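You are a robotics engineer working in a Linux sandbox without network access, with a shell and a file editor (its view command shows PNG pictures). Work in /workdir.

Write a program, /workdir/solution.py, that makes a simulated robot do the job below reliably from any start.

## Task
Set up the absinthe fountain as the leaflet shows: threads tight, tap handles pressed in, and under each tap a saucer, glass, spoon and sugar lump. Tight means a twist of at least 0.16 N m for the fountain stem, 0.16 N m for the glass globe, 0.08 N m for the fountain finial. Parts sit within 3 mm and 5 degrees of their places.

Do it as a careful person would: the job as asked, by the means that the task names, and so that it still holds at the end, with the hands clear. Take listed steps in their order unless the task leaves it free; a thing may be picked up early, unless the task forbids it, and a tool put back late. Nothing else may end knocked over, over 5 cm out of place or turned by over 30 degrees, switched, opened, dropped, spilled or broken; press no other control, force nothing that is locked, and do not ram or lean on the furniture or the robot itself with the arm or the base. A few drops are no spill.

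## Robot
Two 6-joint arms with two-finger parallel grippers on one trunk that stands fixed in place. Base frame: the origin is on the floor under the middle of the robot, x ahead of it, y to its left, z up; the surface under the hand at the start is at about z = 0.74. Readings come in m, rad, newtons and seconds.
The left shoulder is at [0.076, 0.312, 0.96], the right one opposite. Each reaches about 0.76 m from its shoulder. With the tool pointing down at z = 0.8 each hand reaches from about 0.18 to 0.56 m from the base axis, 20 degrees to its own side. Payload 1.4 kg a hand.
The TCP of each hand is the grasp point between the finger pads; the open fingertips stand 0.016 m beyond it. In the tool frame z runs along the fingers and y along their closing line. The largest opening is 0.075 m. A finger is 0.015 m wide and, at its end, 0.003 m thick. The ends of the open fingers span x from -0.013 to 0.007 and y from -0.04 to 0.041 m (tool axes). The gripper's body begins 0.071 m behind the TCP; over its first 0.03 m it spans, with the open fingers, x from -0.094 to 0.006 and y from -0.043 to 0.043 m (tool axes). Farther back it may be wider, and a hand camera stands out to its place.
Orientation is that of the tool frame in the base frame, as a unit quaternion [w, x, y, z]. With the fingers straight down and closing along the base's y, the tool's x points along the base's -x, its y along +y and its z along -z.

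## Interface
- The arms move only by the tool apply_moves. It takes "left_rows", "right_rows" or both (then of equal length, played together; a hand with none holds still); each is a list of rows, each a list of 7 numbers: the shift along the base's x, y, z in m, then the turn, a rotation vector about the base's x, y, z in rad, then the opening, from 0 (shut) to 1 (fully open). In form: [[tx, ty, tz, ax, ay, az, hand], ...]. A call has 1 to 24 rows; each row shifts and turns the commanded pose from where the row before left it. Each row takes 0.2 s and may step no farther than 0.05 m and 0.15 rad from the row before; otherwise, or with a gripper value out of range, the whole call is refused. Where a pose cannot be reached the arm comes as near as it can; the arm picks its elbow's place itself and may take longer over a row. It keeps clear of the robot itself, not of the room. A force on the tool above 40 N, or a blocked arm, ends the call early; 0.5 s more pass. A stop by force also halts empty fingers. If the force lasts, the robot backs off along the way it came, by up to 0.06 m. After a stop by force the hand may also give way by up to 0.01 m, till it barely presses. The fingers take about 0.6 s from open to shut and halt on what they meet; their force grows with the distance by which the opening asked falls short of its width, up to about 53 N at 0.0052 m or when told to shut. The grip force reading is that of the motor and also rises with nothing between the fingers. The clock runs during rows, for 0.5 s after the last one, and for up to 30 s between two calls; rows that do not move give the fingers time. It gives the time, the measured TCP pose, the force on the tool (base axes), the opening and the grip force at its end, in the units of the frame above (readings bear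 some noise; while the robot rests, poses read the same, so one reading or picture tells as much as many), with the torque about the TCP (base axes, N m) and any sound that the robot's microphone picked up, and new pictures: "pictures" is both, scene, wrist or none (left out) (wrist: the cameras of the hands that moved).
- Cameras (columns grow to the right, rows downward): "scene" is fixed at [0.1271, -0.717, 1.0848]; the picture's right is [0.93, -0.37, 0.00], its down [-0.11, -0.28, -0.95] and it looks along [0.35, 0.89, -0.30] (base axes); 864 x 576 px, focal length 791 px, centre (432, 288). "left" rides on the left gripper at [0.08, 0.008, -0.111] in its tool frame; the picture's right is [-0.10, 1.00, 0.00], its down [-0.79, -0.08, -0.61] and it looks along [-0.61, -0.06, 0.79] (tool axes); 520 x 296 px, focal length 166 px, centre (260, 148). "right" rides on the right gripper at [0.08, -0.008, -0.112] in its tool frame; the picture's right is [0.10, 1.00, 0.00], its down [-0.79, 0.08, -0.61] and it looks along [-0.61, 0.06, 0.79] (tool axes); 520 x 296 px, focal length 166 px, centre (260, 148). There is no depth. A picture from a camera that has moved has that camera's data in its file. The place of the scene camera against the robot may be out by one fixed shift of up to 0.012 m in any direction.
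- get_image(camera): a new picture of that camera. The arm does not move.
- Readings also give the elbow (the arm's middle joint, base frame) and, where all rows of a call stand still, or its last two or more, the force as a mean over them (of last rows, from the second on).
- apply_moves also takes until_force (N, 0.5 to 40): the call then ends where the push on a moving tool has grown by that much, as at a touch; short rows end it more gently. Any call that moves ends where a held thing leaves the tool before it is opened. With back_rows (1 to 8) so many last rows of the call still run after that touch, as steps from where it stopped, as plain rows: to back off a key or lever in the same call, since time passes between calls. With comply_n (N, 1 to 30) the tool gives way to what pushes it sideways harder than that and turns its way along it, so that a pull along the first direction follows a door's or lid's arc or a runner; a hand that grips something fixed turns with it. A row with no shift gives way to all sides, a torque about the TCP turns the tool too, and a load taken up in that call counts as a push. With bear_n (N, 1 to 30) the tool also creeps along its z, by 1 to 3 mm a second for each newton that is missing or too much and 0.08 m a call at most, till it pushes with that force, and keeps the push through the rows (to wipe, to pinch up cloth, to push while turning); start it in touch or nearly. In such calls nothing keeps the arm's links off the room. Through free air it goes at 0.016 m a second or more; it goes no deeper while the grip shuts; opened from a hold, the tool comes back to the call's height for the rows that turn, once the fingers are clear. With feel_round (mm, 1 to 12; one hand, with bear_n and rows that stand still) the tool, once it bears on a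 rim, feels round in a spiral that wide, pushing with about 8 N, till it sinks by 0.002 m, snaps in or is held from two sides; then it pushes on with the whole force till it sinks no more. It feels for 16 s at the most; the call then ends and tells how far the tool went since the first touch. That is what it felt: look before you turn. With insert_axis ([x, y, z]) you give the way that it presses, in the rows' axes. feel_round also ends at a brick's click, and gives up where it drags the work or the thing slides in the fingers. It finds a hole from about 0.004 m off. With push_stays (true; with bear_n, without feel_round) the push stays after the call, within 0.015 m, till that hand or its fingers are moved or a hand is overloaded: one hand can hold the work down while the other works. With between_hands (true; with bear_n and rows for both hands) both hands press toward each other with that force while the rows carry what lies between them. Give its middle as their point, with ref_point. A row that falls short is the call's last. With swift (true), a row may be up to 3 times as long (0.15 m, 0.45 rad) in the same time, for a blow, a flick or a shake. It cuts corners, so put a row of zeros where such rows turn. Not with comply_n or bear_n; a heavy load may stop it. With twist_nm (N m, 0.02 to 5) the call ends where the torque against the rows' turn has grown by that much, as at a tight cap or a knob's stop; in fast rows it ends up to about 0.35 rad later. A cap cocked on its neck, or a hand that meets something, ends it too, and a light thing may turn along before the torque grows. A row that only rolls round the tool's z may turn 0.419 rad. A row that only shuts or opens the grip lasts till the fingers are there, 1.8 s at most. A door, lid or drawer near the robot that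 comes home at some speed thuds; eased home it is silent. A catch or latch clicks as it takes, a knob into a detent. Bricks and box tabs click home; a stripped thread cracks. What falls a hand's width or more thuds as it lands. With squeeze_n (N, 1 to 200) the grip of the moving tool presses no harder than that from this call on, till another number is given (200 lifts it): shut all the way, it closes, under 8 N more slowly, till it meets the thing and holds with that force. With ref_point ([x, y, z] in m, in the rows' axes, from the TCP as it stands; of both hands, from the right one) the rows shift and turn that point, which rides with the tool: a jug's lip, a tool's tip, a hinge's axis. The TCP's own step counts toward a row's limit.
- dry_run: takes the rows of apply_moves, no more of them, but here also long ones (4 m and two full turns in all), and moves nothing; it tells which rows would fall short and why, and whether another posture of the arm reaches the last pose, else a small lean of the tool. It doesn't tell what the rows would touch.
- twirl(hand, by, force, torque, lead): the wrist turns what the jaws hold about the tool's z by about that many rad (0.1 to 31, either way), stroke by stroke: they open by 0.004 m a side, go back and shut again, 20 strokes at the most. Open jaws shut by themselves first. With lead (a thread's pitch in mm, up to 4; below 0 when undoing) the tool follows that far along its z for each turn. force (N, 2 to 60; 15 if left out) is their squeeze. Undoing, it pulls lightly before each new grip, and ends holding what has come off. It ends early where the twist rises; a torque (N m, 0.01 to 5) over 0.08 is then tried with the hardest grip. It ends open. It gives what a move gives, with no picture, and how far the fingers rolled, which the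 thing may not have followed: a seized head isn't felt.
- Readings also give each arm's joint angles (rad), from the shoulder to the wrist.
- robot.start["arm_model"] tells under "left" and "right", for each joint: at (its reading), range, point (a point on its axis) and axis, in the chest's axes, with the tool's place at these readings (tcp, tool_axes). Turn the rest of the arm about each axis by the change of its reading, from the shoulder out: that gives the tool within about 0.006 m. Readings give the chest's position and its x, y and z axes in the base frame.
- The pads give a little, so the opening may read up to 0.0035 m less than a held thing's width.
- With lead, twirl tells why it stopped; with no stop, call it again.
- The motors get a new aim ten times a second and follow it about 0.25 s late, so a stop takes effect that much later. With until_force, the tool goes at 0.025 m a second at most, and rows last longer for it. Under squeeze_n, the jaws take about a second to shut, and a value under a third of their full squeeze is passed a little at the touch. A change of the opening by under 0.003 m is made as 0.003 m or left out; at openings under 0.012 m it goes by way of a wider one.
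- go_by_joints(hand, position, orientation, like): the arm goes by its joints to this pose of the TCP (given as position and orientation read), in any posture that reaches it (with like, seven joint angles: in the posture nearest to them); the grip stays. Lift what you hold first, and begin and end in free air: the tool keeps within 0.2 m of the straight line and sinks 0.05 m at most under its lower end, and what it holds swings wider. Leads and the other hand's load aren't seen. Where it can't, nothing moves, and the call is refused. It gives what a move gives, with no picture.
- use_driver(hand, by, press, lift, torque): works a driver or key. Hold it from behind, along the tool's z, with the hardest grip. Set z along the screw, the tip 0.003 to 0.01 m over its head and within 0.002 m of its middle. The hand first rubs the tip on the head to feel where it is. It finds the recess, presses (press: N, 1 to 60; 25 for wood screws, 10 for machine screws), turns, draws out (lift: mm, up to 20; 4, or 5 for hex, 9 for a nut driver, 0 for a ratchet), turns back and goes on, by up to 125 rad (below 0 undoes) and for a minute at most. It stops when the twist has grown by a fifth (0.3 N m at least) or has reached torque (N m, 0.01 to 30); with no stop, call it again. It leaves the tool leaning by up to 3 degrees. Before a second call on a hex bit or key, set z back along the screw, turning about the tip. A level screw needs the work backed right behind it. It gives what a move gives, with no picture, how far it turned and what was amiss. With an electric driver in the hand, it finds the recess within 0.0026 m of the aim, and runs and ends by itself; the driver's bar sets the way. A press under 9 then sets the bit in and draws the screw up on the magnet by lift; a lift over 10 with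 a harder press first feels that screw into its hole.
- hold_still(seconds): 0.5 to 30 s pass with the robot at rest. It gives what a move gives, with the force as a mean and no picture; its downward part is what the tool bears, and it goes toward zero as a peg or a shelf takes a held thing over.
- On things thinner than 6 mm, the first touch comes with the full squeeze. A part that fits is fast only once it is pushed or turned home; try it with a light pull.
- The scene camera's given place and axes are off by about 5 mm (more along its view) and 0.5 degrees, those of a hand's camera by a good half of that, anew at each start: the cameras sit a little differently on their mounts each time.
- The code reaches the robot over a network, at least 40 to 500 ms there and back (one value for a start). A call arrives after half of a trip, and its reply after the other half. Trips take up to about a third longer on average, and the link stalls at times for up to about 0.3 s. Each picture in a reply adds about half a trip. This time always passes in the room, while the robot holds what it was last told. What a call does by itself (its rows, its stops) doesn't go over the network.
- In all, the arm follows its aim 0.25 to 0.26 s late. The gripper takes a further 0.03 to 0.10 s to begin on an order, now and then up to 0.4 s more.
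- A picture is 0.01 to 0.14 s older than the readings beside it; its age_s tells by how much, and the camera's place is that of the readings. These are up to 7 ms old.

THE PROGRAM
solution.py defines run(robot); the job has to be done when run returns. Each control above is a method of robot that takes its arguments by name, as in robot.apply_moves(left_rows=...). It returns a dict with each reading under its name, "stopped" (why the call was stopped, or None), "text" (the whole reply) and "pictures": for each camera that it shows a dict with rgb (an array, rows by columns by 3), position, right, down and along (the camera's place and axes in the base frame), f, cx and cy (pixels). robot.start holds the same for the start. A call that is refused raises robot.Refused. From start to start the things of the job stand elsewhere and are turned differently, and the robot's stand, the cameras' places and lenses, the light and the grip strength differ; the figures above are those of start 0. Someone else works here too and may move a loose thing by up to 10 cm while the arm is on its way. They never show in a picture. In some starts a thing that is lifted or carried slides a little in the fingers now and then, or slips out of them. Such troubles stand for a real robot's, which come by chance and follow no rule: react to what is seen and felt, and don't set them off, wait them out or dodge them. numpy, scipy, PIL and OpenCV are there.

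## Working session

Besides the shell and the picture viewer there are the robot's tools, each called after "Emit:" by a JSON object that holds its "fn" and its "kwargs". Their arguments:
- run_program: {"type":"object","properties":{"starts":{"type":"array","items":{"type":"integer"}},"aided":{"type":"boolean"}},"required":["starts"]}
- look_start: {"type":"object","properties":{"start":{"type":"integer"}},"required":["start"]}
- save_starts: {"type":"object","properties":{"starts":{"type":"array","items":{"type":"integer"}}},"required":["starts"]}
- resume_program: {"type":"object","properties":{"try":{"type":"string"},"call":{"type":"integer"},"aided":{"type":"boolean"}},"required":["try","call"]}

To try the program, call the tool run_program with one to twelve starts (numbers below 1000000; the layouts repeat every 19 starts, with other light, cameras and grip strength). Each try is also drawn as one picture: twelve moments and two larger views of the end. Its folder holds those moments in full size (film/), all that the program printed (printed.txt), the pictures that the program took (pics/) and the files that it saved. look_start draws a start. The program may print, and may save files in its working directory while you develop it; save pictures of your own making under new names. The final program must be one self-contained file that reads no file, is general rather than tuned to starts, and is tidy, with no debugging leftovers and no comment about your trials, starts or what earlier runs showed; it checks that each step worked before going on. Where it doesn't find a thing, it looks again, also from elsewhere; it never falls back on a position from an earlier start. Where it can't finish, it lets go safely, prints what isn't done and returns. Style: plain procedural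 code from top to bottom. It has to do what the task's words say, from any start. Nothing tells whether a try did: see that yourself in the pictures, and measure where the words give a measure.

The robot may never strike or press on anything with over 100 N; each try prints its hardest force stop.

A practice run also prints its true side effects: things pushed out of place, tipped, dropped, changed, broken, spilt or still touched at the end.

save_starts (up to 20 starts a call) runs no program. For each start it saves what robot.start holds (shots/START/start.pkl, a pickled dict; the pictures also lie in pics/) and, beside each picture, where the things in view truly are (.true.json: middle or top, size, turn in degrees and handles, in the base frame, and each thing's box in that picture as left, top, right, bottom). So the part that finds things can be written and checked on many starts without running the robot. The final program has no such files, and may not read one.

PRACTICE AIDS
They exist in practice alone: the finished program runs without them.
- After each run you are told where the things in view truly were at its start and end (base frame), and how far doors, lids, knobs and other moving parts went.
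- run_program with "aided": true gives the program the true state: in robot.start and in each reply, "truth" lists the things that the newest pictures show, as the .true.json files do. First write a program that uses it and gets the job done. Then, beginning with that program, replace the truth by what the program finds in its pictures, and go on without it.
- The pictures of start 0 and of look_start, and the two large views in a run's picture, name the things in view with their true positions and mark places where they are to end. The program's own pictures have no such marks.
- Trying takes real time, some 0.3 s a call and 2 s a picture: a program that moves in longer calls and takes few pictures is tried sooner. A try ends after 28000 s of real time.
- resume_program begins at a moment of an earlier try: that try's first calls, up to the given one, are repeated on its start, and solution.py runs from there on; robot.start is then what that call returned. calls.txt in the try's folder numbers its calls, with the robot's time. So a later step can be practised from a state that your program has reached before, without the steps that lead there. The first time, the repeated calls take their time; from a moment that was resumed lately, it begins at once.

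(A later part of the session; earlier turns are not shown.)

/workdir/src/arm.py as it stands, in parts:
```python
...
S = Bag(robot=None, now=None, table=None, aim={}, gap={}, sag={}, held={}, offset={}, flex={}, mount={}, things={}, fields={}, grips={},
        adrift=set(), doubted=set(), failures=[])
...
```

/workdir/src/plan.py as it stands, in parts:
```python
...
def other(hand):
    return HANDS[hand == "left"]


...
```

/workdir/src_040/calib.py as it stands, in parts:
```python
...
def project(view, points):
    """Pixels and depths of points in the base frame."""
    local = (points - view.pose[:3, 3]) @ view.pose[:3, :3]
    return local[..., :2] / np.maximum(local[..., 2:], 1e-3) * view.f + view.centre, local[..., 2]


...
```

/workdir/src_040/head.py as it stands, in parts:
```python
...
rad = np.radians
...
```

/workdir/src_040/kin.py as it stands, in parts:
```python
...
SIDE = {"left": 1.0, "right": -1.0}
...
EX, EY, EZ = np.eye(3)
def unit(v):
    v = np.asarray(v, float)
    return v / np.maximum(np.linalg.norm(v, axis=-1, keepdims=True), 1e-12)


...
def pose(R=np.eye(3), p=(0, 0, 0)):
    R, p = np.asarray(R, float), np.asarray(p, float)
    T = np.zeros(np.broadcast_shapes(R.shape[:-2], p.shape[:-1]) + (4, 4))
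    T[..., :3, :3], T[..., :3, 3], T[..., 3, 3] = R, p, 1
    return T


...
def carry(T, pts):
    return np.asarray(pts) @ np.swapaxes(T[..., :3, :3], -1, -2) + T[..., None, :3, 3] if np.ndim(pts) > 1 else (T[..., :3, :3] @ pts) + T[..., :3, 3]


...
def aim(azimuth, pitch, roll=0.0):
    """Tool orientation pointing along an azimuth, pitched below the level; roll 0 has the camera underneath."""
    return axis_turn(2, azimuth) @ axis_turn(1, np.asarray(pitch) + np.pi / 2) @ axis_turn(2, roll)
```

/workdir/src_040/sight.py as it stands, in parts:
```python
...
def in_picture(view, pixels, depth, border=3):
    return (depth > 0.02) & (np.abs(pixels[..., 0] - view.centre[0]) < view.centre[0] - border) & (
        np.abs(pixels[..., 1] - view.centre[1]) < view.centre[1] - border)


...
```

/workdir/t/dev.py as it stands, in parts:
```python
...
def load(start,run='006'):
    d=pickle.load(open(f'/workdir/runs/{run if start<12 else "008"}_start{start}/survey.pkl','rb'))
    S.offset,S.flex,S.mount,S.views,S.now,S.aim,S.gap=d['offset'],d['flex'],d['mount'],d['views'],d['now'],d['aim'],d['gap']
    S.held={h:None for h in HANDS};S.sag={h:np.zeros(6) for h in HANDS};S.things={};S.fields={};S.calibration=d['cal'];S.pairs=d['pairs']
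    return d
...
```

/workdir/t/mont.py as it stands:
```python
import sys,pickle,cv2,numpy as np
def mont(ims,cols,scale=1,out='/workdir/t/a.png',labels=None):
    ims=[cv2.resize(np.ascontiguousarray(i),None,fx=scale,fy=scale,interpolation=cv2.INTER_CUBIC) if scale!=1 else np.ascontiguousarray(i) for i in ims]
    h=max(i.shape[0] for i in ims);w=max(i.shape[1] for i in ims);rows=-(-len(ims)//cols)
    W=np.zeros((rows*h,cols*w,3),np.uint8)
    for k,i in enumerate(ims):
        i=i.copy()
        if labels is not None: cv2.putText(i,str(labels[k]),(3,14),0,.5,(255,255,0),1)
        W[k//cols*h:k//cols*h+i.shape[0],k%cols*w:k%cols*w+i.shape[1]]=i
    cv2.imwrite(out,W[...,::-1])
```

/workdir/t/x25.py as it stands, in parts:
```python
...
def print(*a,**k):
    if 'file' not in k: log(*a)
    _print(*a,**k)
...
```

```bash
cd /workdir; cat src/handle.py
```

```text
SQUEEZE = {"stem": 60, "bar": 40, "washer": 6, "globe": 60, "glass": 40, "sugar": 6}
TWIST_GRIP = {"stem": 1.4, "globe": 0.47, "finial": 1.0}


def joints_for(hand, T):
    q, reach = solve(hand, T)
    if np.min(reach) < -0.03:
        raise Trouble(f"a pose is out of the {hand} arm's reach")
    return q


def set_fingers(hand, opening, **options):
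    send(hand, [aimed(hand)] * 3, opening, **options)


def withdraw(hand, opening, shifts):
    """Opens the fingers and draws them straight away."""
    T = tool(hand)
    set_fingers(hand, opening)
    follow(hand, solve(hand, shifted(T, shifts))[0], 0.3)


def get_clear(hand, opening=0.0):
    """Draws an empty hand out of a tight place."""
    if not S.held[hand] and (opening or clearance(hand, joints(hand), partner=False)[0] < 0.006):
        find_aim(hand)
        opening = min(max(opening, gap(hand) + 0.008), MAX_GAP)
        way = way_out(hand, tool(hand), opening)
        withdraw(hand, opening, way.shifts if way else np.outer((0.02, 0.04), unit(0.3 * up() - tool(hand)[:3, 2])))


def give_up_grip(thing, hand, grip, way, why):
    """Backs away from a thing, which is then to be looked for anew and taken another way."""
    S.failures.append(thing.pose @ grip.frame)
    withdraw(hand, grip.opening, way.empty)
    lose(family(thing)[-1], why)


def reach_round(thing, hand, grip, way, from_afar=True):
    """Brings the open fingers round a thing, looking at it anew on the way there."""
    park(other(hand))
    thing.pose, S.gap[hand], views = way.place, grip.opening, []
    back = -(way.place @ grip.frame)[:3, 2]
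    shifts = way.empty[-1] + np.array([0.05 * (back + up()), 0.07 * up(), 0.07 * back, 0.03 * (back + up())])
    q, reach = solve(hand, shifted(way.place @ grip.frame, shifts))
    for shift in [*shifts[(reach > 0) & (clearance(hand, q) > 0.02) & from_afar][:1], way.empty[-1]]:
        travel(hand, joints_for(hand, shifted(thing.pose @ grip.frame, shift)))
        views.append(look(hand))
        check_neighbours(thing, views[-1:])
        check_place(thing, views)
        if norm(carry(thing.pose, grip.contact) - carry(way.place, grip.contact)) > 0.008 or difference(thing.shape, way.place, thing.pose)[1] > 0.12:
            raise Trouble(f"the {thing.name} lies otherwise than was thought")
    settle(hand, joints_for(hand, shifted(thing.pose @ grip.frame, way.empty[-1])), tolerance=0.0015)
    stopped = follow(hand, joints_for(hand, shifted(thing.pose @ grip.frame, np.r_[way.empty[::-1], [np.zeros(3)]])), 0.3)
    goal = joints_for(hand, thing.pose @ grip.frame)
    if stopped or not settle(hand, goal, tolerance=0.0015) and norm((tool(hand) - fk(hand, goal))[:3, 3]) > 0.004:
        give_up_grip(thing, hand, grip, way, "could not be reached")
    check_place(thing, views + [snap(hand)], 0.002)
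    settle(hand, joints_for(hand, thing.pose @ grip.frame))


def has_hold(hand, width):
    return max(0.9 * width - 0.005, 0.4 * width) < gap(hand) < 1.1 * width + 0.004


def pick(thing, move):
    hand, grip = move.hand, move.grip
    reach_round(thing, hand, grip, move.start)
    set_fingers(hand, 0, squeeze_n=SQUEEZE.get(thing.kind, 30))
    log("  shut, expected %.1f" % (grip.width * 1000), felt(hand))  # dev
    if not has_hold(hand, grip.width):
        give_up_grip(thing, hand, grip, move.start, "was not between the fingers")
    T, grip.width, thing.home = tool(hand), gap(hand), thing.pose if thing.home is None else thing.home
    thing.in_hand = inv(T) @ thing.pose
    thing.in_hand[1, 3] -= carry(thing.in_hand, grip.contact)[1]
    thing.hand, thing.grip, thing.planned, S.held[hand] = hand, grip, move.end, thing
    thing.parent, thing.done, thing.fast, thing.sought = None, False, False, False
    follow(hand, solve(hand, shifted(T, move.start.loaded))[0], 0.3)
    check_hold(thing, [look(hand)])
    if has_slid(thing, move.start):
        S.failures.append(T)


def over(thing, place, heights):
    """Joint angles that hold a thing at heights over a place."""
    return joints_for(thing.hand, shifted(place, np.multiply.outer(heights, up())) @ inv(thing.in_hand))


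def height_over(thing, place):
    return (world_pose(thing)[:3, 3] - place[:3, 3]) @ up()


def lower(thing, place, height, tolerance=0.0008):
    """Brings a held thing's foot straight up or down, and then precisely, to a height over a place; tells whether it met nothing."""
    follow(thing.hand, over(thing, place, np.linspace(height_over(thing, place), height, 5)[1:]), 0.25)
    return settle(thing.hand, over(thing, place, height), thing.in_hand[:3, 3], tolerance)


def lift_off(thing, way):
    """Lifts a thing that is still held near its place straight up to the top of its way down."""
    top = way.loaded[-1] @ up()
    rise = min(top + 0.004 - height_over(thing, way.place), top + 0.03)
    if thing.hand and rise > 0 and norm(horizontal(middle(thing) - way.origin)) < 0.1:
        follow(thing.hand, solve(thing.hand, shifted(tool(thing.hand), np.outer(np.linspace(0, rise, 8)[1:], up())))[0], 0.25)


def creep(thing, place, bottom):
    """Lowers a held thing in short, corrected steps till it is down at a height over a place or rests on something.

    It gives how far aside its foot was at the last free step.
    """
    top = height_over(thing, place)
    heights = np.linspace(top, bottom - 0.003, max(int((top - bottom) / 0.0017), 0) + 4)
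    goals, foot = over(thing, place, heights), world_pose(thing)[:3, 3] - place[:3, 3]
    for last, goal, height in zip(goals, goals[1:], heights[1:]):
        free = height_over(thing, place)
        nudge(thing.hand, goal, thing.in_hand[:3, 3], goal - last)
        if height_over(thing, place) < free - 0.001:
            foot = world_pose(thing)[:3, 3] - place[:3, 3]
        if not bottom < height_over(thing, place) < height + 0.0035 or norm(horizontal(held_back(thing.hand, thing.in_hand[:3, 3]))) > 0.011:
            break
    return horizontal(foot)


def touch_down(thing, place):
    """Feels at what height a held thing meets its place, and centres it there; gives the place at that height.

    The arm gives way at a slant as it hands over a weight, so a heavy thing is set down anew till it lands in the middle.
    """
    creep(thing, place, -0.003)
    log("  crept", (world_pose(thing)[:3, 3] - place[:3, 3]) * 1000, felt(thing.hand))  # dev
    place = shifted(place, min(height_over(thing, place), 0.003) * up())
    q, weight = over(thing, place, 0.0), 9.81 * thing.shape.mass * (thing.shape.mass > 0.1)
    J = jacobian(thing.hand, q, place[:3, 3])[3:]
    slant = J / STIFFNESS @ J[2]
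    lead = 0.0012 * horizontal(slant) / slant[2] * (weight > 0)
    for _ in range(4):
        lower(thing, shifted(place, lead), 0.0012, 0.0006)
        log("  centred", (world_pose(thing)[:3, 3] - place[:3, 3]) * 1000, felt(thing.hand))  # dev
        if weight:
            follow(thing.hand, q, 0.25, weight, carry(place, thing.shape.weight_at))
        miss = horizontal(world_pose(thing)[:3, 3] - place[:3, 3])
        log("  landed", miss * 1000)  # dev
        if norm(miss) < 0.001:
            break
        lead -= 0.6 * miss * (weight > 0)
    return place


def feel_in(thing, place, mouth):
    """Dabs a held thing on the likeliest spots round its place till it sinks past the mouth; gives the place as it was felt, or None."""
    spots = 0.0013 * rng.normal(size=(400, 2)) @ S.table[:3, :2].T
    odds, spot = np.ones(len(spots)), np.zeros(3)
    for _ in range(7):
        aside = spot + creep(thing, shifted(place, spot), mouth - 0.003)
        log("  dab", spot * 1000, aside * 1000, "h %.1f mouth %.1f" % (height_over(thing, place) * 1000, mouth * 1000), felt(thing.hand))  # dev
        if height_over(thing, place) < mouth - 0.0025:
            return shifted(place, (spot + aside * (thing.grip.contact[2] < 0.06)) / 2)
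        odds *= 0.15 + 0.85 * ramp(norm(spots - aside, axis=1), 0.0007, 0.0016)
        spot = spots[((norm(spots - spots[:, None], axis=2) < 0.001) @ odds).argmax()]
        lower(thing, shifted(place, spot), height_over(thing, place) + 0.003)
    return None


def slide_to(thing, place, height, push=0.0):
    """Moves a held thing straight down to a height over a place, if need be under a push; tells whether it got there."""
    if height_over(thing, place) > height + 0.002:
        q = over(thing, place, np.linspace(height_over(thing, place), height, 4)[1:])
        follow(thing.hand, q, 0.25, push, place[:3, 3])
        if push:
            follow(thing.hand, q[-1], 0.25)
        log("  at %.1f push %.1f" % (height * 1000, push), (world_pose(thing)[:3, 3] - place[:3, 3]) * 1000, felt(thing.hand))  # dev
    return height_over(thing, place) < height + 0.0035 + 0.1 * height


def insert(thing, place, mouth):
    """Takes a held thing from just over the mouth down to its place; gives that place as it was felt."""
    felt_place, guided = feel_in(thing, place, mouth), thing.grip.contact[2] < 0.06
    for height in [*np.arange(mouth - 0.018, 0.004, -0.025), 0]:
        if felt_place is None:
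            break
        down = slide_to(thing, felt_place, height)
        if guided:
            felt_place = shifted(felt_place, 0.7 * horizontal(world_pose(thing)[:3, 3] - felt_place[:3, 3]))
            down = down or slide_to(thing, felt_place, height, 1.5 + 9.81 * thing.shape.mass)
        if not down:
            felt_place = feel_in(thing, felt_place, height_over(thing, place))
    if felt_place is None:
        raise Trouble(f"the {thing.name} did not go in")
    return felt_place


def release(thing, place, way, drop=None):
    """Leaves a held thing at its place; unless it is to drop the last bit, the weight of a heavy one is handed over before the fingers open."""
    hand, q = thing.hand, over(thing, place, drop or 0.0)
    let_go(thing)
    if thing.shape.mass > 0.1 and drop:
        send(hand, [motor_aim(hand, q)] * 2, thing.grip.opening)
    elif thing.shape.mass > 0.1:
        follow(hand, q, 0.25)
        log("  handed", (carry(tool(hand), thing.in_hand[:3, 3]) - place[:3, 3]) * 1000, felt(hand))  # dev
    thing.pose = place
    withdraw(hand, thing.grip.opening, way.empty)


def has_slid(thing, way, leeway=1.0):
    """Whether a held thing sits otherwise in the fingers than it did when its way was planned."""
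    shift, turn = difference(thing.shape, way.in_hand, thing.in_hand)
    return shift > 0.008 * leeway or turn > 0.12 * leeway


def approach(thing, where):
    """How a held thing gets from here to a site, with a clear path to the top of its way down; or None."""
    park(other(thing.hand))
    way = landing(thing, where)
    if not way and norm(thing.planned.origin - where.origin) < 0.002 and not has_slid(thing, thing.planned, 0.5):
        way = thing.planned
    if way:
        way.path = plan_route(thing.hand, over(thing, way.place, way.loaded[-1] @ up()), 0.027)
    return way if way and way.path is not None else None


def check_carried(thing, way, views):
    check_hold(thing, views)
    if has_slid(thing, way):
        raise Trouble(f"the {thing.name} moved in the fingers")


def put_down(thing, way):
    hand = thing.hand
    go(hand, way.path, 0.8)
    views = [look(hand)]
    check_carried(thing, way, views)
    check_neighbours(thing, views)
    lower(thing, way.place, 0.0005, 0.0012)
    release(thing, way.place, way)
    thing.pose = shifted(thing.pose, ((way.origin - way.place[:3, 3]) @ up()) * up())
    check_place(thing, [look(hand)], 0.004)


def let_down(hand):
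    """Lowers what a hand holds till it rests on something, and lets go of it there."""
    for _ in range(60):
        T = tool(hand)
        if not S.held[hand] or held_back(hand, np.zeros(3))[2] < -0.008:
            break
        send(hand, [motor_aim(hand, solve(hand, shifted(T, -depth * up()))[0]) for depth in (0.004, 0.008, 0.012)])
    if S.held[hand]:
        let_go(S.held[hand])
    get_clear(hand)


def post_helper(thing, way, point, parent):
    """Brings the other hand's camera to where it sees a point across the view of the working hand; tells whether it could."""
    hand, helper = thing.hand, other(thing.hand)
    T = way.place @ inv(thing.in_hand)
    facing = solve(hand, shifted(T, np.array([np.zeros(3), way.empty[-1]])))[0]
    own = carry(tool(hand), S.mount[hand][:3, 3]) - point
    add_thing("seated", thing.shape, way.place)
    goal = viewpoint(helper, point, 0.35, [own, -own], [parent.name, "seated"], facing=facing)
    del S.things["seated"]
    if goal is not None:
        travel(helper, goal)
        send(helper, [aimed(helper)])
    return goal is not None


def align(thing, parent, views):
    """Fits a held thing and what it is to go on together, starting from several heights."""
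    pairs = [(holding(thing), resting(parent)) for _ in range(3)]
    for (carried, base), lift in zip(pairs, (0, 0.003, -0.003)):
        carried.place = carried.start @ pose(p=lift * EZ)
        fit([carried, base], views, (0.005, 0.003, 0.002, 0.001, 0.0005, 0.0003), 0.0015)
    carried, base = max(pairs, key=lambda pair: pair[0].support + pair[1].support)
    note("align", thing, carried, views); note("align", parent, base, views)  # dev
    if not borne_out(parent, base):
        lose(family(parent)[-1], "is not where it was")
    thing.in_hand = carried.place
    shift_thing(parent, base.place)


def fit_on_seat(thing, start, views, coarse):
    """Fits a thing and what it sits on together."""
    placed = guess(thing.shape, start, doubt(start, 0.003, 0.003, 0.04, 0.08, up()), [thing.name])
    placed.base = resting(thing.parent, 0.001 if thing.parent.parent else 0.003)
    fit([placed, placed.base], views, (0.008, 0.006, 0.004, 0.002, 0.001, 0.0005, 0.0003)[0 if coarse else 2:], 0.0012)
    note("inspect", thing, placed, views); note("inspect", thing.parent, placed.base, views)  # dev
    placed.seen = placed.counts.max(initial=0) >= 15 and placed.support > SEAT_SUPPORT.get(thing.kind, 0.22)
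    placed.found, seat = thing.parent.pose @ inv(placed.base.place) @ placed.place, thing.parent.pose @ thing.seat
    waist = thing.shape.centre[2] * EZ * (thing.kind != "guard")
    placed.off, placed.turned = carry(placed.found, waist) - carry(seat, waist), difference(thing.shape, seat, placed.found)[1]
    if thing.kind == "handle":
        placed.turned = max(placed.turned, abs(bar_skew(thing.parent, placed.base.place)))
    log("  off", placed.off * 1000, "%.1f deg" % (placed.turned * 57.3))  # dev
    return placed


def inspect(thing, views):
    """Fits a thing that has been left on its seat, from more sides if in doubt; gives how far it is off sideways and upward (m), and turned (rad)."""
    placed = fit_on_seat(thing, thing.pose, views, False)
    if not placed.seen or norm(placed.off) > 0.0018 or placed.turned > 0.04 or FITTINGS[thing.kind].drop and len(views) < 4:
        views = views[-3:] + glance(middle(thing), 3, skip=[t.name for t in S.things.values() if t in family(thing) or thing in family(t)])
        placed = fit_on_seat(thing, thing.pose, views, not placed.seen)
    if placed.support < 0.36 and not thing.fast:
        turned = fit_on_seat(thing, seat_scan(thing, views, 0.012), views, False)
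        placed = turned if turned.seen and turned.support > max(1.3 * placed.support, 0.27) else placed
    if not placed.seen:
        stays = borne_out(thing.parent, placed.base)
        if stays and thing.fast:
            return np.zeros(3), 0.0, 0.0
        if not thing.fast and (stays or not thing.parent.parent):
            thing.parent, thing.done = None, False
        lose(family(thing)[-1], "is not where it was put")
    shift_thing(thing, placed.found)
    return horizontal(placed.off), placed.off @ up(), placed.turned


def press(thing, place):
    """Pushes a held thing home, harder each time, and tells whether it snapped in; the push is taken off again within the same move."""
    hand, q = thing.hand, over(thing, place, 0.0)
    for force in FITTINGS[thing.kind].push * np.array([0.7, 0.85, 1]):
        force = most_push(hand, q, force, place[:3, 3], MAX_BRIEF_LAG)
        stopped = send(hand, [motor_aim(hand, q, share * force, place[:3, 3]) for share in np.interp(np.arange(1, 25), [0, 10, 15, 24], [0, 1, 1, 0.05])])
        log("  press %.1f" % force, (world_pose(thing)[:3, 3] - place[:3, 3]) * 1000, felt(hand))  # dev
        thing.fast |= "snap" in S.now["text"] or "click" in S.now["text"]
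        if thing.fast or stopped or height_over(thing, place) > 0.007:
            break
    return thing.fast


def bar_skew(bar, place):
    """By what angle the tap bar at a place is turned from the line of the plinth."""
    off = inv(bar.parent.pose @ bar.seat) @ place
    return np.arctan(off[1, 0] / off[0, 0])


def square_bar(bar, handle, place):
    """Turns the tap bar into line by a handle that is held in it; gives the handle's new place."""
    turn = turn_about(bar.pose[:3, 3], -bar_skew(bar, bar.pose) * up())
    shift_thing(bar, turn @ bar.pose)
    settle(handle.hand, over(handle, turn @ place, height_over(handle, place)), handle.in_hand[:3, 3], 0.001)
    log("  squared", np.degrees(rotvec(turn[:3, :3])), (world_pose(handle) - turn @ place)[:3, 3] * 1000, felt(handle.hand))  # dev
    return turn @ place


def start_thread(thing, place):
    """Turns a held part onto its thread under a light push, and makes sure that a pull no longer lifts it; gives where it then stands."""
    hand, foot = thing.hand, place[:3, 3]
    places = place @ pose(axis_turn(2, -np.linspace(0, FITTINGS[thing.kind].start, 9)))
    q = joints_for(hand, places @ inv(thing.in_hand))
    follow(hand, q, 0.3, 5 + 9.81 * thing.shape.mass, foot)
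    low = height_over(thing, place)
    log("  turned", (world_pose(thing)[:3, 3] - place[:3, 3]) * 1000, felt(hand))  # dev
    follow(hand, q[-1], 0.25, -3.5, foot)
    log("  pulled", (world_pose(thing)[:3, 3] - place[:3, 3]) * 1000, felt(hand))  # dev
    if height_over(thing, place) > low + 0.003:
        raise Trouble(f"the {thing.name} did not catch its thread")
    return places


def twist_on(thing, hand):
    """The twist with which a thing resists a clockwise turn; a high one is the mean of three readings."""
    twists = []
    while len(twists) < (3 if sum(twists) > 0.07 else 1):
        if twists:
            send(hand, [aimed(hand)])
        twists.append((S.now[hand + "_moment"] + np.cross(tool(hand)[:3, 3] - thing.pose[:3, 3], S.now[hand + "_force"])) @ up())
    return np.mean(twists)


def tighten(thing):
    """Screws a started part down, stroke by stroke, till it has twice stood firm against well over the twist that it needs.

    The fingers squeeze so lightly that they slip before the work is moved.
    """
    how, stroke = FITTINGS[thing.kind], turning_grip(thing, FITTINGS[thing.kind].bear)
    hand, grip, twists, firm = stroke.hand, stroke.grip, [], 0
    log("===== tighten", thing.name, hand, "c%.1f" % stroke.cost, grip.contact * 1000, len(stroke.angles), "pitch %.0f" % np.degrees(np.arcsin(-grip.frame[2, 2])))  # dev
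    reach_round(thing, hand, grip, stroke)
    seat = thing.parent.pose @ thing.seat
    for _ in range(int(50 / stroke.angles[-1])):
        slips = (np.array(twists) > 0.12).sum()
        set_fingers(hand, 0, squeeze_n=min(TWIST_GRIP[thing.kind] / grip.width * 1.06 ** min(slips, 8), 60))
        if not has_hold(hand, grip.width):
            break
        sink = np.clip(0.0002 * stroke.angles, 0, max(height_over(thing, seat), 0))
        q = joints_for(hand, thing.pose @ pose(axis_turn(2, -stroke.angles), -np.outer(sink, EZ)) @ grip.frame)
        for first in range(1, len(q), 2):
            last = min(first + 1, len(q) - 1)
            follow(hand, q[first:last + 1], 0.8, how.bear, thing.pose[:3, 3])
            twists.append(twist_on(thing, hand))
            firm += twists[-1] > 1.25 * how.thread + np.clip(np.median(twists), 0, 0.05)
            if firm == 2:
                break
        log("  stroke", " ".join("%.2f" % t for t in twists[-(last + 1) // 2:]), (tool(hand)[:3, 3] - fk(hand, q[last])[:3, 3]) * 1000, felt(hand))  # dev
        follow(hand, q[last], 0.25)
        thing.pose = shifted(thing.pose, -sink[last] * up())
        if thing.kind == "finial":
            shift_thing(thing.parent, shifted(thing.parent.pose, horizontal((tool(hand) - fk(hand, q[last]))[:3, 3])))
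        set_fingers(hand, grip.opening)
        follow(hand, joints_for(hand, thing.pose @ pose(axis_turn(2, -stroke.angles[last::-1])) @ grip.frame), 0.9)
        if firm == 2:
            break
        settle(hand, joints_for(hand, thing.pose @ grip.frame), tolerance=0.0015, tries=2)
    withdraw(hand, grip.opening, stroke.empty)
    if firm < 2:
        raise Trouble(f"the {thing.name} did not come tight")
    thing.fast = True
    return [hand]


def line_up(thing, parent, way, hands, height, carried=False):
    """Centres a held thing by sight at a height over its seat, and gives the seat's place."""
    views, before = [snap(hand) for hand in hands], parent.pose
    if carried or abs(gap(thing.hand) - thing.grip.width) > 0.0006:
        check_carried(thing, way, views)
    align(thing, parent, views)
    way.place = parent.pose @ inv(before) @ way.place
    settle(thing.hand, over(thing, way.place, height_over(thing, way.place)), thing.in_hand[:3, 3], 0.002)
    if not lower(thing, way.place, height, 0.0006) and height_over(thing, way.place) > height + 0.003:
        raise Trouble(f"the {thing.name} met something over its seat")
    return way.place


def mount(thing, parent, way):
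    """Carries a held thing over its seat, lines it up by sight, and leaves it there; gives the hands that can see it."""
    how, hand, mouth = FITTINGS[thing.kind], thing.hand, way.loaded[-1] @ up() - 0.012
    go(hand, way.path, 0.8)
    hands = [hand] + [other(hand)] * post_helper(thing, way, way.place[:3, 3] + (mouth + 0.004) * up(), parent)
    line_up(thing, parent, way, hands, mouth + 0.004, True)
    place = line_up(thing, parent, way, hands, mouth + 0.0029)
    if how.feels:
        place = insert(thing, place, mouth)
    if how.drop:
        lower(thing, way.place, how.drop, 0.0008)
        place = line_up(thing, parent, way, hands, how.drop)
        log("  hover", (world_pose(thing)[:3, 3] - place[:3, 3]) * 1000, felt(hand))  # dev
    elif not how.feels:
        place = touch_down(thing, place)
    if how.push:
        place = shifted(place, -how.stop * up())
        if not press(thing, place):
            raise Trouble(f"the {thing.name} did not snap in")
        place = square_bar(parent, thing, shifted(way.place, -how.stop * up()))
    if how.start:
        park(other(hand))
        places = start_thread(thing, place)
        place, way.empty = places[-1], way.empty @ (places[-1] @ inv(place))[:3, :3].T
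    release(thing, place, way, how.drop)
    return hands
```

```bash
cd /workdir; cat t/g12.py; echo ------; cat t/g11.py; echo ------; cat t/g8.py; echo -----; cat t/h.py; echo ----; cat t/x25.py; echo; cat t/sum.py
```

```text
exec(open('/workdir/t/dev.py').read())
found(9);t=S.things['stem'];J={h:rest_joints(h) for h in HANDS};joints=lambda h:J[h]
for name in sys.argv[1].split(','): S.things[name].absent=True
here=site(t.shape,t.pose,count=36);h='left';g=grips_of(t);T=here.places[:,None]@g.frames;q,reach=solve(h,T);ok=reach>0
p,k=np.nonzero(ok);ot=over_table(h,T[p,k],g.opening[k]);o=np.nonzero(ot>-.03)[0];p,k,ot=p[o],k[o],ot[o]
c=clearance(h,q[p,k],g.opening[k],('stem',),load=None,partner=False);o=c>0;p,k,ot,c=p[o],k[o],ot[o],c[o]
lr=laden_room(h,q[p,k],t.shape,here.places[p]);st=strain(t.shape,here.places[p],g.contact[k],g.frames[k,:3,1])
print(len(p),(ot>0).sum(),(lr>0).sum(),((ot>0)&(lr>0)).sum())
for z0,z1 in((30,50),(75,102),(102,152),(152,190),(200,210)):
    s=np.nonzero((g.contact[k,2]*1000>z0)&(g.contact[k,2]*1000<z1))[0]
    for i in s[np.argsort(-c[s]-.01*np.minimum(lr[s],0))[:3]]: 
        gr=grip_number(g,k[i]);w=passage(h,t,here.places[p[i]],gr,here);e=way_out(h,T[p[i],k[i]],gr.opening)
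        print(len(s),'z%.0f ot %.1f c %.1f lag %.0f strain %.1f cost %.1f pitch %.0f'%(g.contact[k[i],2]*1000,ot[i]*1000,c[i]*1000,75-lr[i]/12*1000,st[i],g.cost[k[i]],np.degrees(np.arcsin(-T[p[i],k[i]][2,2]))),q[p[i],k[i]].round(1),'empty',bool(e),'pass',bool(w))
------
exec(open('/workdir/t/dev.py').read())
cpload(sys.argv[1],sys.argv[2]);t=S.things[sys.argv[3]];print(middle(t))
here=site(t.shape,t.pose,count=36)
for rep in range(3):
  S.grips={}
  for h in HANDS:
    g=grips_of(t);T=here.places[:,None]@g.frames;q,reach=solve(h,T);ok=reach>0
    if not ok.any(): print(h,'unreach');continue
    p,k=np.nonzero(ok);ot=over_table(h,T[p,k],g.opening[k]);r2=np.minimum(reach[p,k],solve(h,here.checks[0][p]@T[p,k])[1])
    c=hold_costs(h,t,here)[0];print(h,len(g.cost),'reach',ok.sum(),'table',(ot>0).sum(),'both',((ot>0)&(r2>0)).sum(),'best over',np.sort(ot)[::-1][[0,3,10,50]]*1000,'finite',np.isfinite(c).sum(),c.min())
------
exec(open('/workdir/t/dev.py').read())
class Picked(Exception): pass
def pick(thing,move): raise Picked(thing,move)
for s in eval(sys.argv[1]):
    found(s);pl=S.things['plinth'];J={h:rest_joints(h) for h in HANDS};joints=lambda h:J[h]
    if pl.pose[1,0]>0: pl.pose=pl.pose@at(turn=(0,0,180))
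    for n,p,seat in STEPS:
        t=S.things[n];par=S.things[p];t0=time.process_time();out=[]
        if n in sys.argv[2].split(',') or sys.argv[2]=='all':
            goal=seat_site(t,par,seat)
            for k in range(5):
                log=lambda *a:None;told=lambda m:''
                try: fetch(t,goal)
                except Picked as e: th,m=e.args
                except Trouble as e: out.append('NONE');break
                pit=lambda w:np.degrees(np.arcsin(-(w.place@m.grip.frame)[2,2]))
                Q=lambda w,sh:solve(m.hand,shifted(w.place@m.grip.frame,sh))[0]
                th.pose=m.start.place;th.in_hand=inv(m.grip.frame);S.held[m.hand]=th;J[m.hand]=Q(m.start,m.start.loaded[-1]);S.gap[m.hand]=S.now[m.hand+'_finger_gap']=m.grip.width
                r=plan_route(m.hand,Q(m.end,m.end.loaded[-1]),.027);S.held[m.hand]=None;J[m.hand]=rest_joints(m.hand)
                out.append('%s%s c%.1f z%.0f p%.0f/%.0f%s'%(th.name+' ' if th is not t else '',m.hand[0],m.cost,m.grip.contact[2]*1000,pit(m.start),pit(m.end),' NOROUTE'*(r is None)))
                th.pose=m.end.place;th.onward=th.onward+m.onward
                if m.site is goal: break
            if len(out)>1 or sys.argv[2]!='all' or 'NO' in out[0] or m.cost>7: print('%2d %-9s %4.1fs %s'%(s,n,time.process_time()-t0,' => '.join(out)),flush=True)
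        t.pose=par.pose@seat;t.parent=par
        if n=='finial': del S.things[n];par.kind='crowned lid';par.shape=SHAPES[par.kind]
-----
import pickle,time,traceback
np.set_printoptions(precision=1,suppress=True,linewidth=220)
START=int(os.getcwd().split('start')[-1].split('_')[0]) if 'start' in os.getcwd() else 0
LOGF=open('log.txt','a');CALLS=[];COUNT=[0];KEPT=[]
def log(*a): print('%5.0f'%S.now['clock'],*a,file=LOGF,flush=True)
class Counted:
    def __init__(s,r): s.r=r;s.start=r.start;s.Refused=r.Refused
    def __getattr__(s,n):
        def f(**k):
            out=getattr(s.r,n)(**k);COUNT[0]+=1;remember(out)
            CALLS.append((COUNT[0],n,k,{a:b for a,b in out.items() if a not in('pictures','arm_model','text')},{h:S.aim[h].copy() for h in HANDS}))
            extra=[l for l in out['text'].split('\n') if l and not l.startswith(('left_','right_','clock','chest','left joints allow','right joints allow','stops so far','head pan'))]
            if extra and n!='get_image': log('   #%d'%COUNT[0],n,' | '.join(extra)[:260])
            return out
        return f
def load_state(point):
    d=pickle.load(open(point,'rb'));things=d.pop('things');held=d.pop('held');COUNT[0]=d.pop('count');d.pop('last');S.__dict__.update(d);S.things={}
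    for n,t in things.items(): add_thing(n,SURROUNDINGS if n=='room' else SHAPES[t['kind']],t['pose']).__dict__.update(t)
    for t in S.things.values(): t.parent=S.things.get(t.parent)
    S.held={h:S.things.get(n) for h,n in held.items()}
def restore(robot,point=None):
    begin(Counted(robot))
    if point:
        load_state(point);return
    d=pickle.load(open(f'/workdir/runs/{"006" if START<12 else "008"}_start{START}/survey.pkl','rb'))
    S.offset,S.flex,S.mount=d['offset'],d['flex'],d['mount'];S.things={}
    S.table,P=pickle.load(open(f'/workdir/t/found{START}.pkl','rb'))
    for n,p in P.items(): add_thing(n,SHAPES[n.rstrip(' 12')],p)
    add_thing('room',SURROUNDINGS,S.table)
    pl=S.things['plinth']
    if pl.pose[1,0]>0: pl.pose=pl.pose@at(turn=(0,0,180))
def things_state():
    return {n:{k:(v.name if k=='parent' and v else v) for k,v in t.__dict__.items() if k not in('shape','onward')} for n,t in S.things.items() if n=='room' or t.kind in SHAPES}
def checkpoint(name):
    d={k:v for k,v in S.__dict__.items() if k not in('robot','now','views','fields','grips','things','held','pairs')}
    d['things']=things_state();d['held']={h:t and t.name for h,t in S.held.items()};d['count']=COUNT[0];d['last']=S.now if 'pictures' not in S.now else {k:v for k,v in S.now.items() if k!='pictures'}
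    name+='_%d'%COUNT[0]*os.path.exists(f'cp_{name}.pkl');pickle.dump(d,open(f'cp_{name}.pkl','wb'));log('checkpoint',name,'call',COUNT[0],'cpu %.0f'%time.process_time())
SHOTS=[]
def shot(v,items,X,r,label='',skip=()):
    z=unit(X-v.pose[:3,3]);x=unit(np.cross(z,EZ));T=pose(np.stack([x,np.cross(z,x),z],1),X);xs=np.linspace(-r,r,320);ys=xs[30:290];eye=v.pose[:3,3]
    u=np.float32(project(v,carry(T,np.stack([*np.meshgrid(xs,ys),np.zeros((len(ys),len(xs)))],-1)))[0]);im=cv2.remap(v.rgb,u[...,0],u[...,1],cv2.INTER_CUBIC)
    for form,place in items:
        e=edges_in(v,form,place,screens_before(v,carry(place,form.centre),form.size,skip),most=150);d=e.points-eye;L=carry(inv(T),eye+d*(((X-eye)@z)/(d@z))[:,None])
        for a,b,_ in L: cv2.circle(im,(int((a-xs[0])/(xs[1]-xs[0])*16),int((b-ys[0])/(xs[1]-xs[0])*16)),11,(0,255,0),-1,cv2.LINE_AA,4)
    os.makedirs('ov',exist_ok=True);cv2.putText(im,'%d %s'%(len(SHOTS),label),(3,14),0,.45,(255,255,0),1);cv2.imwrite('ov/%03d.jpg'%len(SHOTS),im[...,::-1]);SHOTS.append(label)
def note(what,thing,r,views):
    k=len(SHOTS);os.makedirs('fits',exist_ok=True)
    for v,f in list(zip(views,r.frames))[-2 if what in('align','inspect') else -1:]: shot(v,[(r.form,f@r.place)],carry(f@r.place,r.form.centre),r.form.size*1.15+.006,what+' '+thing.name,r.skip)
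    for v in views:
        if not hasattr(v,'saved'): v.saved=len(KEPT);KEPT.append(1);pickle.dump({a:(cv2.imencode('.png',b)[1] if a in('rgb','mask') else b) for a,b in v.__dict__.items()},open('fits/v%03d.pkl'%v.saved,'wb'))
    pickle.dump(dict(what=what,name=thing.name,start=r.start,place=r.place,prior=r.prior,hand=r.hand,views=[v.saved for v in views],things=things_state(),table=S.table),open('fits/f%03d.pkl'%k,'wb'))
    log('  [%d]'%k,what,thing.name,dpose(r.start,r.place),'sup',(r.each*100).astype(int),r.counts.astype(int))
def dpose(A,B):
    return ('d%s r%s'%((B[:3,3]-A[:3,3])*1000,np.degrees(rotvec(B[:3,:3]@A[:3,:3].T)))).replace('  ',' ').replace('[ ','[')
def felt(hand):
    return 'F%s M%s gap %.1f grip %.0f'%(np.array(S.now.get(hand+'_mean force',S.now[hand+'_force'])),S.now[hand+'_moment'],gap(hand)*1000,S.now[hand+'_grip_force'])
def told(m):
    p=lambda w:np.degrees(np.arcsin(-(w.place@m.grip.frame)[2,2]))
    return '%s c%.1f at %s w%.0f/%.0f p%.0f/%.0f to %s'%(m.hand,m.cost,m.grip.contact*1000,m.grip.width*1000,m.grip.opening*1000,p(m.start),p(m.end),m.end.place[:3,3]*1000)
whole=run;WATCH=[]
def watch():
    r=S.robot.get_image(camera='scene');p=dict(r['pictures']['scene']);p['rgb']=cv2.imencode('.jpg',np.asarray(p['rgb'],np.uint8),[cv2.IMWRITE_JPEG_QUALITY,95])[1];os.makedirs('watch',exist_ok=True)
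    pickle.dump(dict(picture=p,truth=r.get('truth'),clock=S.now['clock'],q={h:joints(h) for h in HANDS},gaps={h:gap(h) for h in HANDS},table=S.table,things={n:{k:v for k,v in t.items() if k not in('planned','grip')} for n,t in things_state().items()}),open('watch/%03d.pkl'%len(WATCH),'wb'));WATCH.append(1)
def run(robot):
    try: main(robot)
    except Exception: log(traceback.format_exc());print(traceback.format_exc()[-150:])
    log('end cpu %.0f'%time.process_time());pickle.dump(CALLS,open('calls.pkl','wb'))
def truth_now():
    S.now=r=S.robot.apply_moves(left_rows=[[0,0,0,0,0,0,min(1,S.gap['left']/MAX_GAP)]],right_rows=[[0,0,0,0,0,0,min(1,S.gap['right']/MAX_GAP)]],pictures='both');return r.get('truth',[])
def tr(*names):
    r=S.robot.apply_moves(left_rows=[[0,0,0,0,0,0,S.gap['left']/MAX_GAP]],pictures='scene');S.now=r
    return ' '.join('%s %s %s/%s'%(t['name'].split()[-1],np.rint(np.array(t['centre'])*1000).astype(int),t.get('yaw'),t.get('tilt')) for t in r.get('truth',[]) if t['name'].split()[-1] in names)
_relocate=relocate;LOST=[0,8]
def relocate(thing):
    LOST[0]+=1
    if time.process_time()>700 or LOST[0]>LOST[1]: raise RuntimeError('cpu')
    _relocate(thing)
TRUE={}
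def remember(out):
    for t in out.get('truth') or []:
        k=t['name'].split()[-1];L=TRUE.setdefault(k,[]);c=np.array(t['centre'])
        L[:]=[u for u in L if k in('saucer','glass','spoon','lump','handle') and norm(np.array(u['centre'])-c)>.011]+[t]
def true_of(thing):
    L=TRUE.get({'sugar':'lump','crowned lid':'lid'}.get(thing.kind,thing.kind),[])
    if not L or 'plinth' not in TRUE: return None,None
    shift=np.array(TRUE['plinth'][0]['centre'])-middle(S.things['plinth']);t=min(L,key=lambda t:norm(np.array(t['centre'])-shift-middle(thing)));c=np.array(t['centre'][:2])
    if thing.kind=='spoon': y=rad(t['yaw']);u=np.array([np.cos(y),np.sin(y)]);c=c+.0319*u*np.sign(u[0])
    return c,t
_check_seat=check_seat
def check_seat(thing,*a):
    parent=thing.parent
    try: return _check_seat(thing,*a)
    finally:
        c,t=true_of(thing);p,_=true_of(parent)
        if c is not None and p is not None:
            o,pl=true_of(S.things['plinth']);y=rad(pl['yaw']);ax=np.array([np.cos(y),np.sin(y)]);ax*=-np.sign(ax[1]);n=thing.name[-1]
            nom=o+ax*({'handle':.086}.get(thing.kind,.118))*{'1':1,'2':-1}.get(n,0)
            log('  TRUE',thing.name,'par',(c-(nom if thing.kind in('saucer','handle') else p))*1000,'nom',(c-nom)*1000,'z %.0f yaw %.0f tilt %s'%((t['centre'][2]-pl['centre'][2])*1000,(t.get('yaw',0)-pl['yaw']+45)%90-45,t.get('tilt')))
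----
_survey=survey
def survey():
    V=_survey();log('survey done cpu %.0f'%time.process_time())
    pickle.dump([{a:(cv2.imencode('.png',b)[1] if a in('rgb','mask') else b) for a,b in v.__dict__.items()} for v in V],open('views.pkl','wb'));return V
_stock=take_stock
def take_stock(V): _stock(V);checkpoint('stock')
_print=print
def print(*a,**k):
    if 'file' not in k: log(*a)
    _print(*a,**k)
def main(robot):
    whole(Counted(robot));checkpoint('end')

import sys,re,glob
for d in sorted(glob.glob(f'/workdir/runs/{sys.argv[1]}*'),key=lambda s:int(s.split('start')[1])):
    out=[];L=open(d+'/log.txt').read().split('\n')
    for l in L:
        m=re.match(r'\s*(\d+) +(.*)',l)
        if not m:
            if 'Error' in l: out.append(l[:60])
            continue
        t,x=m.groups()
        if x.startswith('====='):
            w=x.split()
            if w[1]=='tighten': out.append('T')
            elif w[1]=='aside': out.append('aside')
            else: out.append((w[1][:3]+(w[2] if w[2] in '12' else ''))+('' if w[-1]=='final' else '>'))
        elif x.startswith(('TROUBLE','REVIEW')): out.append('{%s %s%s}'%(t,'R:'*x.startswith('R'),re.sub(r'\bthe ','',x.split(' ',1)[1])[:34]))
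        elif 'found' in x and x[0]=='[': out.append('f'+x.split()[2][1:])
        elif x.startswith('#') and re.search('thud|crack|blocked|force|left the tool',x): out.append('<%s %s>'%(t,re.search('thud|crack|blocked|force|left the tool',x).group()))
        elif x.startswith(('Stopped','The fountain','end cpu')): out.append('|'+t+' '+x)
    s=' '.join(out)
    for _ in range(3): s=re.sub(r'(\{\d+ ([^}]*)\}\**) \{\d+ \2\}',r'\1*',s)
    s=re.sub(r'(<\d+ left the tool> ?)+','<left> ',s)
    print(d.split('/')[-1],s)
```

```bash
cd /workdir; cat t/dev.py; ls runs | tail -12; df -h /workdir | tail -1
```

```text
import os
os.environ['OPENBLAS_NUM_THREADS']='1'
import sys,pickle,time,glob,json
sys.path.insert(0,'/workdir/t')
for _m in open('/workdir/src/ORDER').read().split():
    exec(compile(open(f'/workdir/src/{_m}.py').read(),f'/workdir/src/{_m}.py','exec'))
from mont import mont
np.set_printoptions(precision=3,suppress=True,linewidth=200)
def reset():
    for h in HANDS: S.offset[h]=np.zeros(6);S.flex[h]=USUAL_FLEX.copy();S.mount[h]=nominal_mount(h);S.held[h]=None
def truth(start):
    out={}
    for c in ['scene','left','right']:
        for t in json.load(open(f'/workdir/shots/{start%19}/pics/000_{c}.true.json'))['things']:
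            out[(t['name'],tuple(t['centre']))]=t
    return list(out.values())
def load(start,run='006'):
    d=pickle.load(open(f'/workdir/runs/{run if start<12 else "008"}_start{start}/survey.pkl','rb'))
    S.offset,S.flex,S.mount,S.views,S.now,S.aim,S.gap=d['offset'],d['flex'],d['mount'],d['views'],d['now'],d['aim'],d['gap']
    S.held={h:None for h in HANDS};S.sag={h:np.zeros(6) for h in HANDS};S.things={};S.fields={};S.calibration=d['cal'];S.pairs=d['pairs']
    return d
def cloud():
    P=S.pairs;V=S.views
    first=np.cumsum([0]+[len(v.spots) for v in V[:30]]);spots=np.concatenate([v.spots for v in V[:30]]);T=np.array([v.pose for v in V])
    a=np.einsum('nij,nj->ni',T[P[:,0],:3,:3],spots[first[P[:,0]]+P[:,1]]);b=np.einsum('nij,nj->ni',T[P[:,2],:3,:3],spots[first[P[:,2]]+P[:,3]])
    ca,cb=T[P[:,0],:3,3],T[P[:,2],:3,3];n=np.cross(a,b);nn=(n*n).sum(1)
    ta=(np.cross(cb-ca,b)*n).sum(1)/nn;tb=(np.cross(cb-ca,a)*n).sum(1)/nn
    ok=(nn>0.3**2)&(ta>0.05)&(tb>0.05)&(ta<.6)&(tb<.6)
    return ((ca+a*ta[:,None]+cb+b*tb[:,None])/2)[ok]
def rectify(v,T,xs,ys):
    G=np.stack([*np.meshgrid(xs,ys),np.zeros((len(ys),len(xs)))],-1)
    u,d=project(v,G@T[:3,:3].T+T[:3,3]);u=np.float32(u);u[d<.02]=-99
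    return cv2.remap(v.rgb,u[...,0],u[...,1],cv2.INTER_CUBIC),cv2.remap(1-hand_mask(v),u[...,0],u[...,1],cv2.INTER_NEAREST)>0,d
def ortho(views,T,xs,ys):
    A=[]
    for v in views:
        im,ok,d=rectify(v,T,xs,ys);A.append(np.where((ok&(d<.5))[...,None],np.float32(im),np.nan))
    import warnings;warnings.simplefilter('ignore')
    return np.uint8(np.nan_to_num(np.nanmedian(A,0)))
def grid(im,xs,ys,step,every=1):
    im=np.ascontiguousarray(im);ov=im.copy()
    for ax,vals in enumerate((xs,ys)):
        for k in range(int(np.ceil(min(vals)/step)),int(np.floor(max(vals)/step))+1):
            p=int(round((k*step-vals[0])/(vals[1]-vals[0])))
            cv2.line(ov,*([(p,0),(p,9999)] if ax==0 else [(0,p),(9999,p)]),(0,255,255) if k%every==0 else (0,140,140),1)
            if k%every==0: cv2.putText(im,'%g'%round(k*step*1000),(p+2,10) if ax==0 else (0,p-2),0,.38,(255,255,0),1);cv2.putText(ov,'%g'%round(k*step*1000),(p+2,10) if ax==0 else (0,p-2),0,.38,(255,255,0),1)
    return cv2.addWeighted(im,.7,ov,.3,0)
def close():
    load(0);return pickle.load(open('/workdir/runs/007_start0/close.pkl','rb'))
def facing(v,X,up=EZ):
    z=unit(X-v.pose[:3,3]);x=unit(np.cross(z,up));return pose(np.stack([x,np.cross(z,x),z],1),X)
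def upgrade(V):
    for v in V:
        if hasattr(v,'tools'): v.mask=hand_mask(v);continue
        P=v.pose.copy();T=v.tool.copy();q=v.q.copy()
        v.time=1.0;v.gaps={v.hand:v.gap,other(v.hand):.075};v.facing=rest_joints(other(v.hand))-S.offset[other(v.hand)];v.facing_torque=np.zeros(6)
        place_view(v);v.pose,v.tool,v.q=P,T,q;v.tools[v.hand]=T;prepare(v)
    return V
def overlay(v,items,X,r,size=380,aspect=.76,up=EZ,skip=()):
    T=facing(v,X,up);xs=np.linspace(-r,r,size);k=int(size*(1-aspect)/2);ys=xs[k:size-k];im=rectify(v,T,xs,ys)[0];eye=v.pose[:3,3]
    for form,place in items:
        e=edges_in(v,form,place,screens_before(v,carry(place,form.centre),form.size,skip),most=600);d=e.points-eye;P=eye+d*(((X-eye)@T[:3,2])/(d@T[:3,2]))[:,None];L=carry(inv(T),P)
        for (x,y,_),o in zip(L,e.outline): cv2.circle(im,(int((x-xs[0])/(xs[1]-xs[0])*16),int((y-ys[0])/(xs[1]-xs[0])*16)),12,(0,255,0) if o else (255,0,255),-1,cv2.LINE_AA,4)
    return im
def found(s):
    load(s);upgrade(S.views);S.table,P=pickle.load(open(f'/workdir/t/found{s}.pkl','rb'))
    for n,p in P.items(): add_thing(n,SHAPES[n.rstrip(' 12')],p)
    add_thing('room',SURROUNDINGS,S.table)
def topview(scale=450,extra=()):
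    im=np.full((int(.75*scale),int(1.45*scale),3),30,np.uint8);px=lambda P:np.int32(np.c_[(.98-P[:,1])*scale,(.88-P[:,0])*scale])
    cv2.fillConvexPoly(im,cv2.convexHull(px(carry(S.table,TABLE.corners))),(70,75,85))
    for h in HANDS:
        for r in (.5,.6,.7): cv2.circle(im,tuple(px(np.array([[.06,.3*SIDE[h]]]))[0]),int(r*scale),(0,110,0) if h=='left' else (110,0,0),1)
    col={GOLD:(230,180,0),STEEL:(170,190,200),GLASS:(90,200,230),WHITE:(235,235,235),WOOD:(150,100,60),RED:(255,0,0),BLUE:(0,0,255),BLACK:(0,0,0),GREY:(120,120,120)}
    A=[(carry(t.pose,t.shape.skin),t.shape.paints) for t in S.things.values() if t.kind in SHAPES]+[(P,np.full(len(P),RED)) for P in extra]
    P=np.concatenate([a for a,_ in A]);M=np.concatenate([m for _,m in A]);o=np.argsort(P[:,2])
    for (u,v),m in zip(px(P[o]),M[o]): cv2.circle(im,(int(u),int(v)),0,col[m],-1)
    return im
def state(run,cp):
    d=pickle.load(open(f'/workdir/runs/{run}/cp_{cp}.pkl','rb'));things=d.pop('things');held=d.pop('held');S.__dict__.update(d);S.things={}
    for n,t in things.items(): add_thing(n,SURROUNDINGS if n=='room' else SHAPES[n.rstrip(' 12')],t['pose']).__dict__.update(t)
    S.held={h:S.things.get(n) for h,n in held.items()}
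    C=pickle.load(open(f'/workdir/runs/{run}/calls.pkl','rb'));S.now=[c[3] for c in C if c[0]<=S.count and c[1]!='get_image'][-1]
    S.views=pickle.load(open(f'/workdir/runs/{run}/views.pkl','rb'));return S.views
def dpose(A,B):
    return 'd%s r%s'%(((B[:3,3]-A[:3,3])*1000).round(1),np.degrees(rotvec(B[:3,:3]@A[:3,:3].T)).round(2))
def fitload(run,k):
    d=sorted(glob.glob(f'/workdir/runs/{run}*'),key=len)[0];f=pickle.load(open(f'{d}/fits/f{k:03d}.pkl','rb'));S.table=f['table'];S.things={};S.fields={}
    for n,t in f['things'].items(): add_thing(n,SURROUNDINGS if n=='room' else SHAPES[t['kind'].replace('ghost ','')],t['pose']).__dict__.update(t)
    for t in S.things.values(): t.parent=S.things.get(t.parent)
    S.held={h:next((t for t in S.things.values() if t.hand==h),None) for h in HANDS}
    V=[Bag(**{a:(cv2.imdecode(b,-1) if a in('rgb','mask') else b) for a,b in pickle.load(open(f'{d}/fits/v{i:03d}.pkl','rb')).items()}) for i in f['views']]
    return Bag(**f),S.things[f['name']],V
def crop(v,items,X,r,skip=(),n=400):
    z=unit(X-v.pose[:3,3]);x=unit(np.cross(z,EZ));T=pose(np.stack([x,np.cross(z,x),z],1),X);xs=np.linspace(-r,r,n);eye=v.pose[:3,3]
    u=np.float32(project(v,carry(T,np.stack([*np.meshgrid(xs,xs),np.zeros((n,n))],-1)))[0]);im=cv2.remap(v.rgb,u[...,0],u[...,1],cv2.INTER_CUBIC)
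    for form,place in items:
        e=edges_in(v,form,place,screens_before(v,carry(place,form.centre),form.size,skip),most=150);d=e.points-eye;L=carry(inv(T),eye+d*(((X-eye)@z)/(d@z))[:,None])
        for a,b,_ in L: cv2.circle(im,(int((a-xs[0])/(xs[1]-xs[0])*16),int((b-xs[0])/(xs[1]-xs[0])*16)),12,(0,255,0),-1,cv2.LINE_AA,4)
    return im
def note(*a): pass
def log(*a): print(*a)
def moment(run,k,cp,count=None):
    """state at fit k of a run (calibration from checkpoint cp), with the fit applied"""
    d=sorted(glob.glob(f'/workdir/runs/{run}*'),key=len)[0];st=int(d.split('start')[-1])
    if cp: c=pickle.load(open(cp if '/' in cp else f'{d}/cp_{cp}.pkl','rb'))
    else: load(st);c=dict(adrift=set())
    for key in('things','held','last','count'): c.pop(key,0)
    S.__dict__.update(c);f,th,V=fitload(run,k);C=pickle.load(open(f'{d}/calls.pkl','rb'))
    last=[x for x in C if x[1]!='get_image' and x[3]['clock']<=V[-1].time+.01][-1];S.now=last[3];S.aim=last[4]
    if f.hand: th.in_hand=f.place
    else: th.pose=f.place
    return f,th,V
def ghosts():
    G={n:add_thing('ghost '+n,S.things[n].shape,np.eye(4)) for n,p,seat in STEPS[:2]+STEPS[3:6]}
    for n,p,seat in STEPS[:2]+STEPS[3:6]: G[n].pose=(G[p].pose if p in G else S.things[p].pose)@seat;G[n].since=1e9
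def cpload(run,cp):
    d=f'/workdir/runs/{run}';c=pickle.load(open(f'{d}/cp_{cp}.pkl','rb'));things=c.pop('things');held=c.pop('held');S.now=c.pop('last');c.pop('count');S.__dict__.update(c);S.things={};S.fields={}
    for n,t in things.items(): add_thing(n,SURROUNDINGS if n=='room' else SHAPES[t['kind']],t['pose']).__dict__.update(t)
    for t in S.things.values(): t.parent=S.things.get(t.parent)
    S.held={h:S.things.get(n) for h,n in held.items()}
041_start14
041_start2
041_start6
041_start8
042_start33
042_start34
042_start35
042_start36
042_start37
042_start48
042_start49
042_start50
/dev/vda        252G  7.9G   74G  10% /
```

```bash
cd /workdir; cat > t/c9.py <<'E'
exec(open('/workdir/t/dev.py').read())
d='/workdir/runs/042_start37';c=pickle.load(open(f'{d}/cp_end.pkl','rb'));S.offset,S.flex,S.mount=c['offset'],c['flex'],c['mount']
R=[]
for f in sorted(glob.glob(d+'/fits/v*.pkl')):
    v=Bag(**{a:(cv2.imdecode(b,-1) if a in('rgb','mask') else b) for a,b in pickle.load(open(f,'rb')).items()})
    o=other(v.hand);X=carry(v.tools[o],np.array([.088,.008*SIDE[o],-.121]));u,dep=project(v,X)
    if in_picture(v,u,dep,25) and dep<.3:
        w=unit((v.pose[:3,3]-X)@v.tools[o][:3,:3]);R.append((abs(w[1]),dep,v,X,o))
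R.sort(key=lambda r:-r[0]+r[1]);ims=[]
for a,dep,v,X,o in R[:6]:
    T=v.tools[o];up_=T[:3,2]*-1
    z=unit(X-v.pose[:3,3]);x=unit(np.cross(z,up_));F=pose(np.stack([x,np.cross(z,x),z],1),X);xs=np.linspace(-.06,.06,360)
    u=np.float32(project(v,carry(F,np.stack([*np.meshgrid(xs,xs),np.zeros((360,360))],-1)))[0]);im=cv2.remap(v.rgb,u[...,0],u[...,1],cv2.INTER_CUBIC)
    im=np.uint8(255*(im/255)**.6);cv2.circle(im,(180,180),69,(0,255,0),1)
    dn=(aim(0,rad(38)).T@-EZ);e=(T[:3,:3]@dn)@F[:3,:3];cv2.line(im,(180,180),(int(180+69*e[0]),int(180+69*e[1])),(255,0,0),1);ims.append(im);print(a,dep)
mont(ims,3,1,'t/a.png')
E
python3 t/c9.py
```

```text
0.9946304622090215 0.24105491043254554
0.9793430487602194 0.22666370505455097
0.9911711410763925 0.23945747860713865
0.9699163626856455 0.23283912469651552
0.9537866079819819 0.23771407345176307
0.9474541979600273 0.23628823013810865
```

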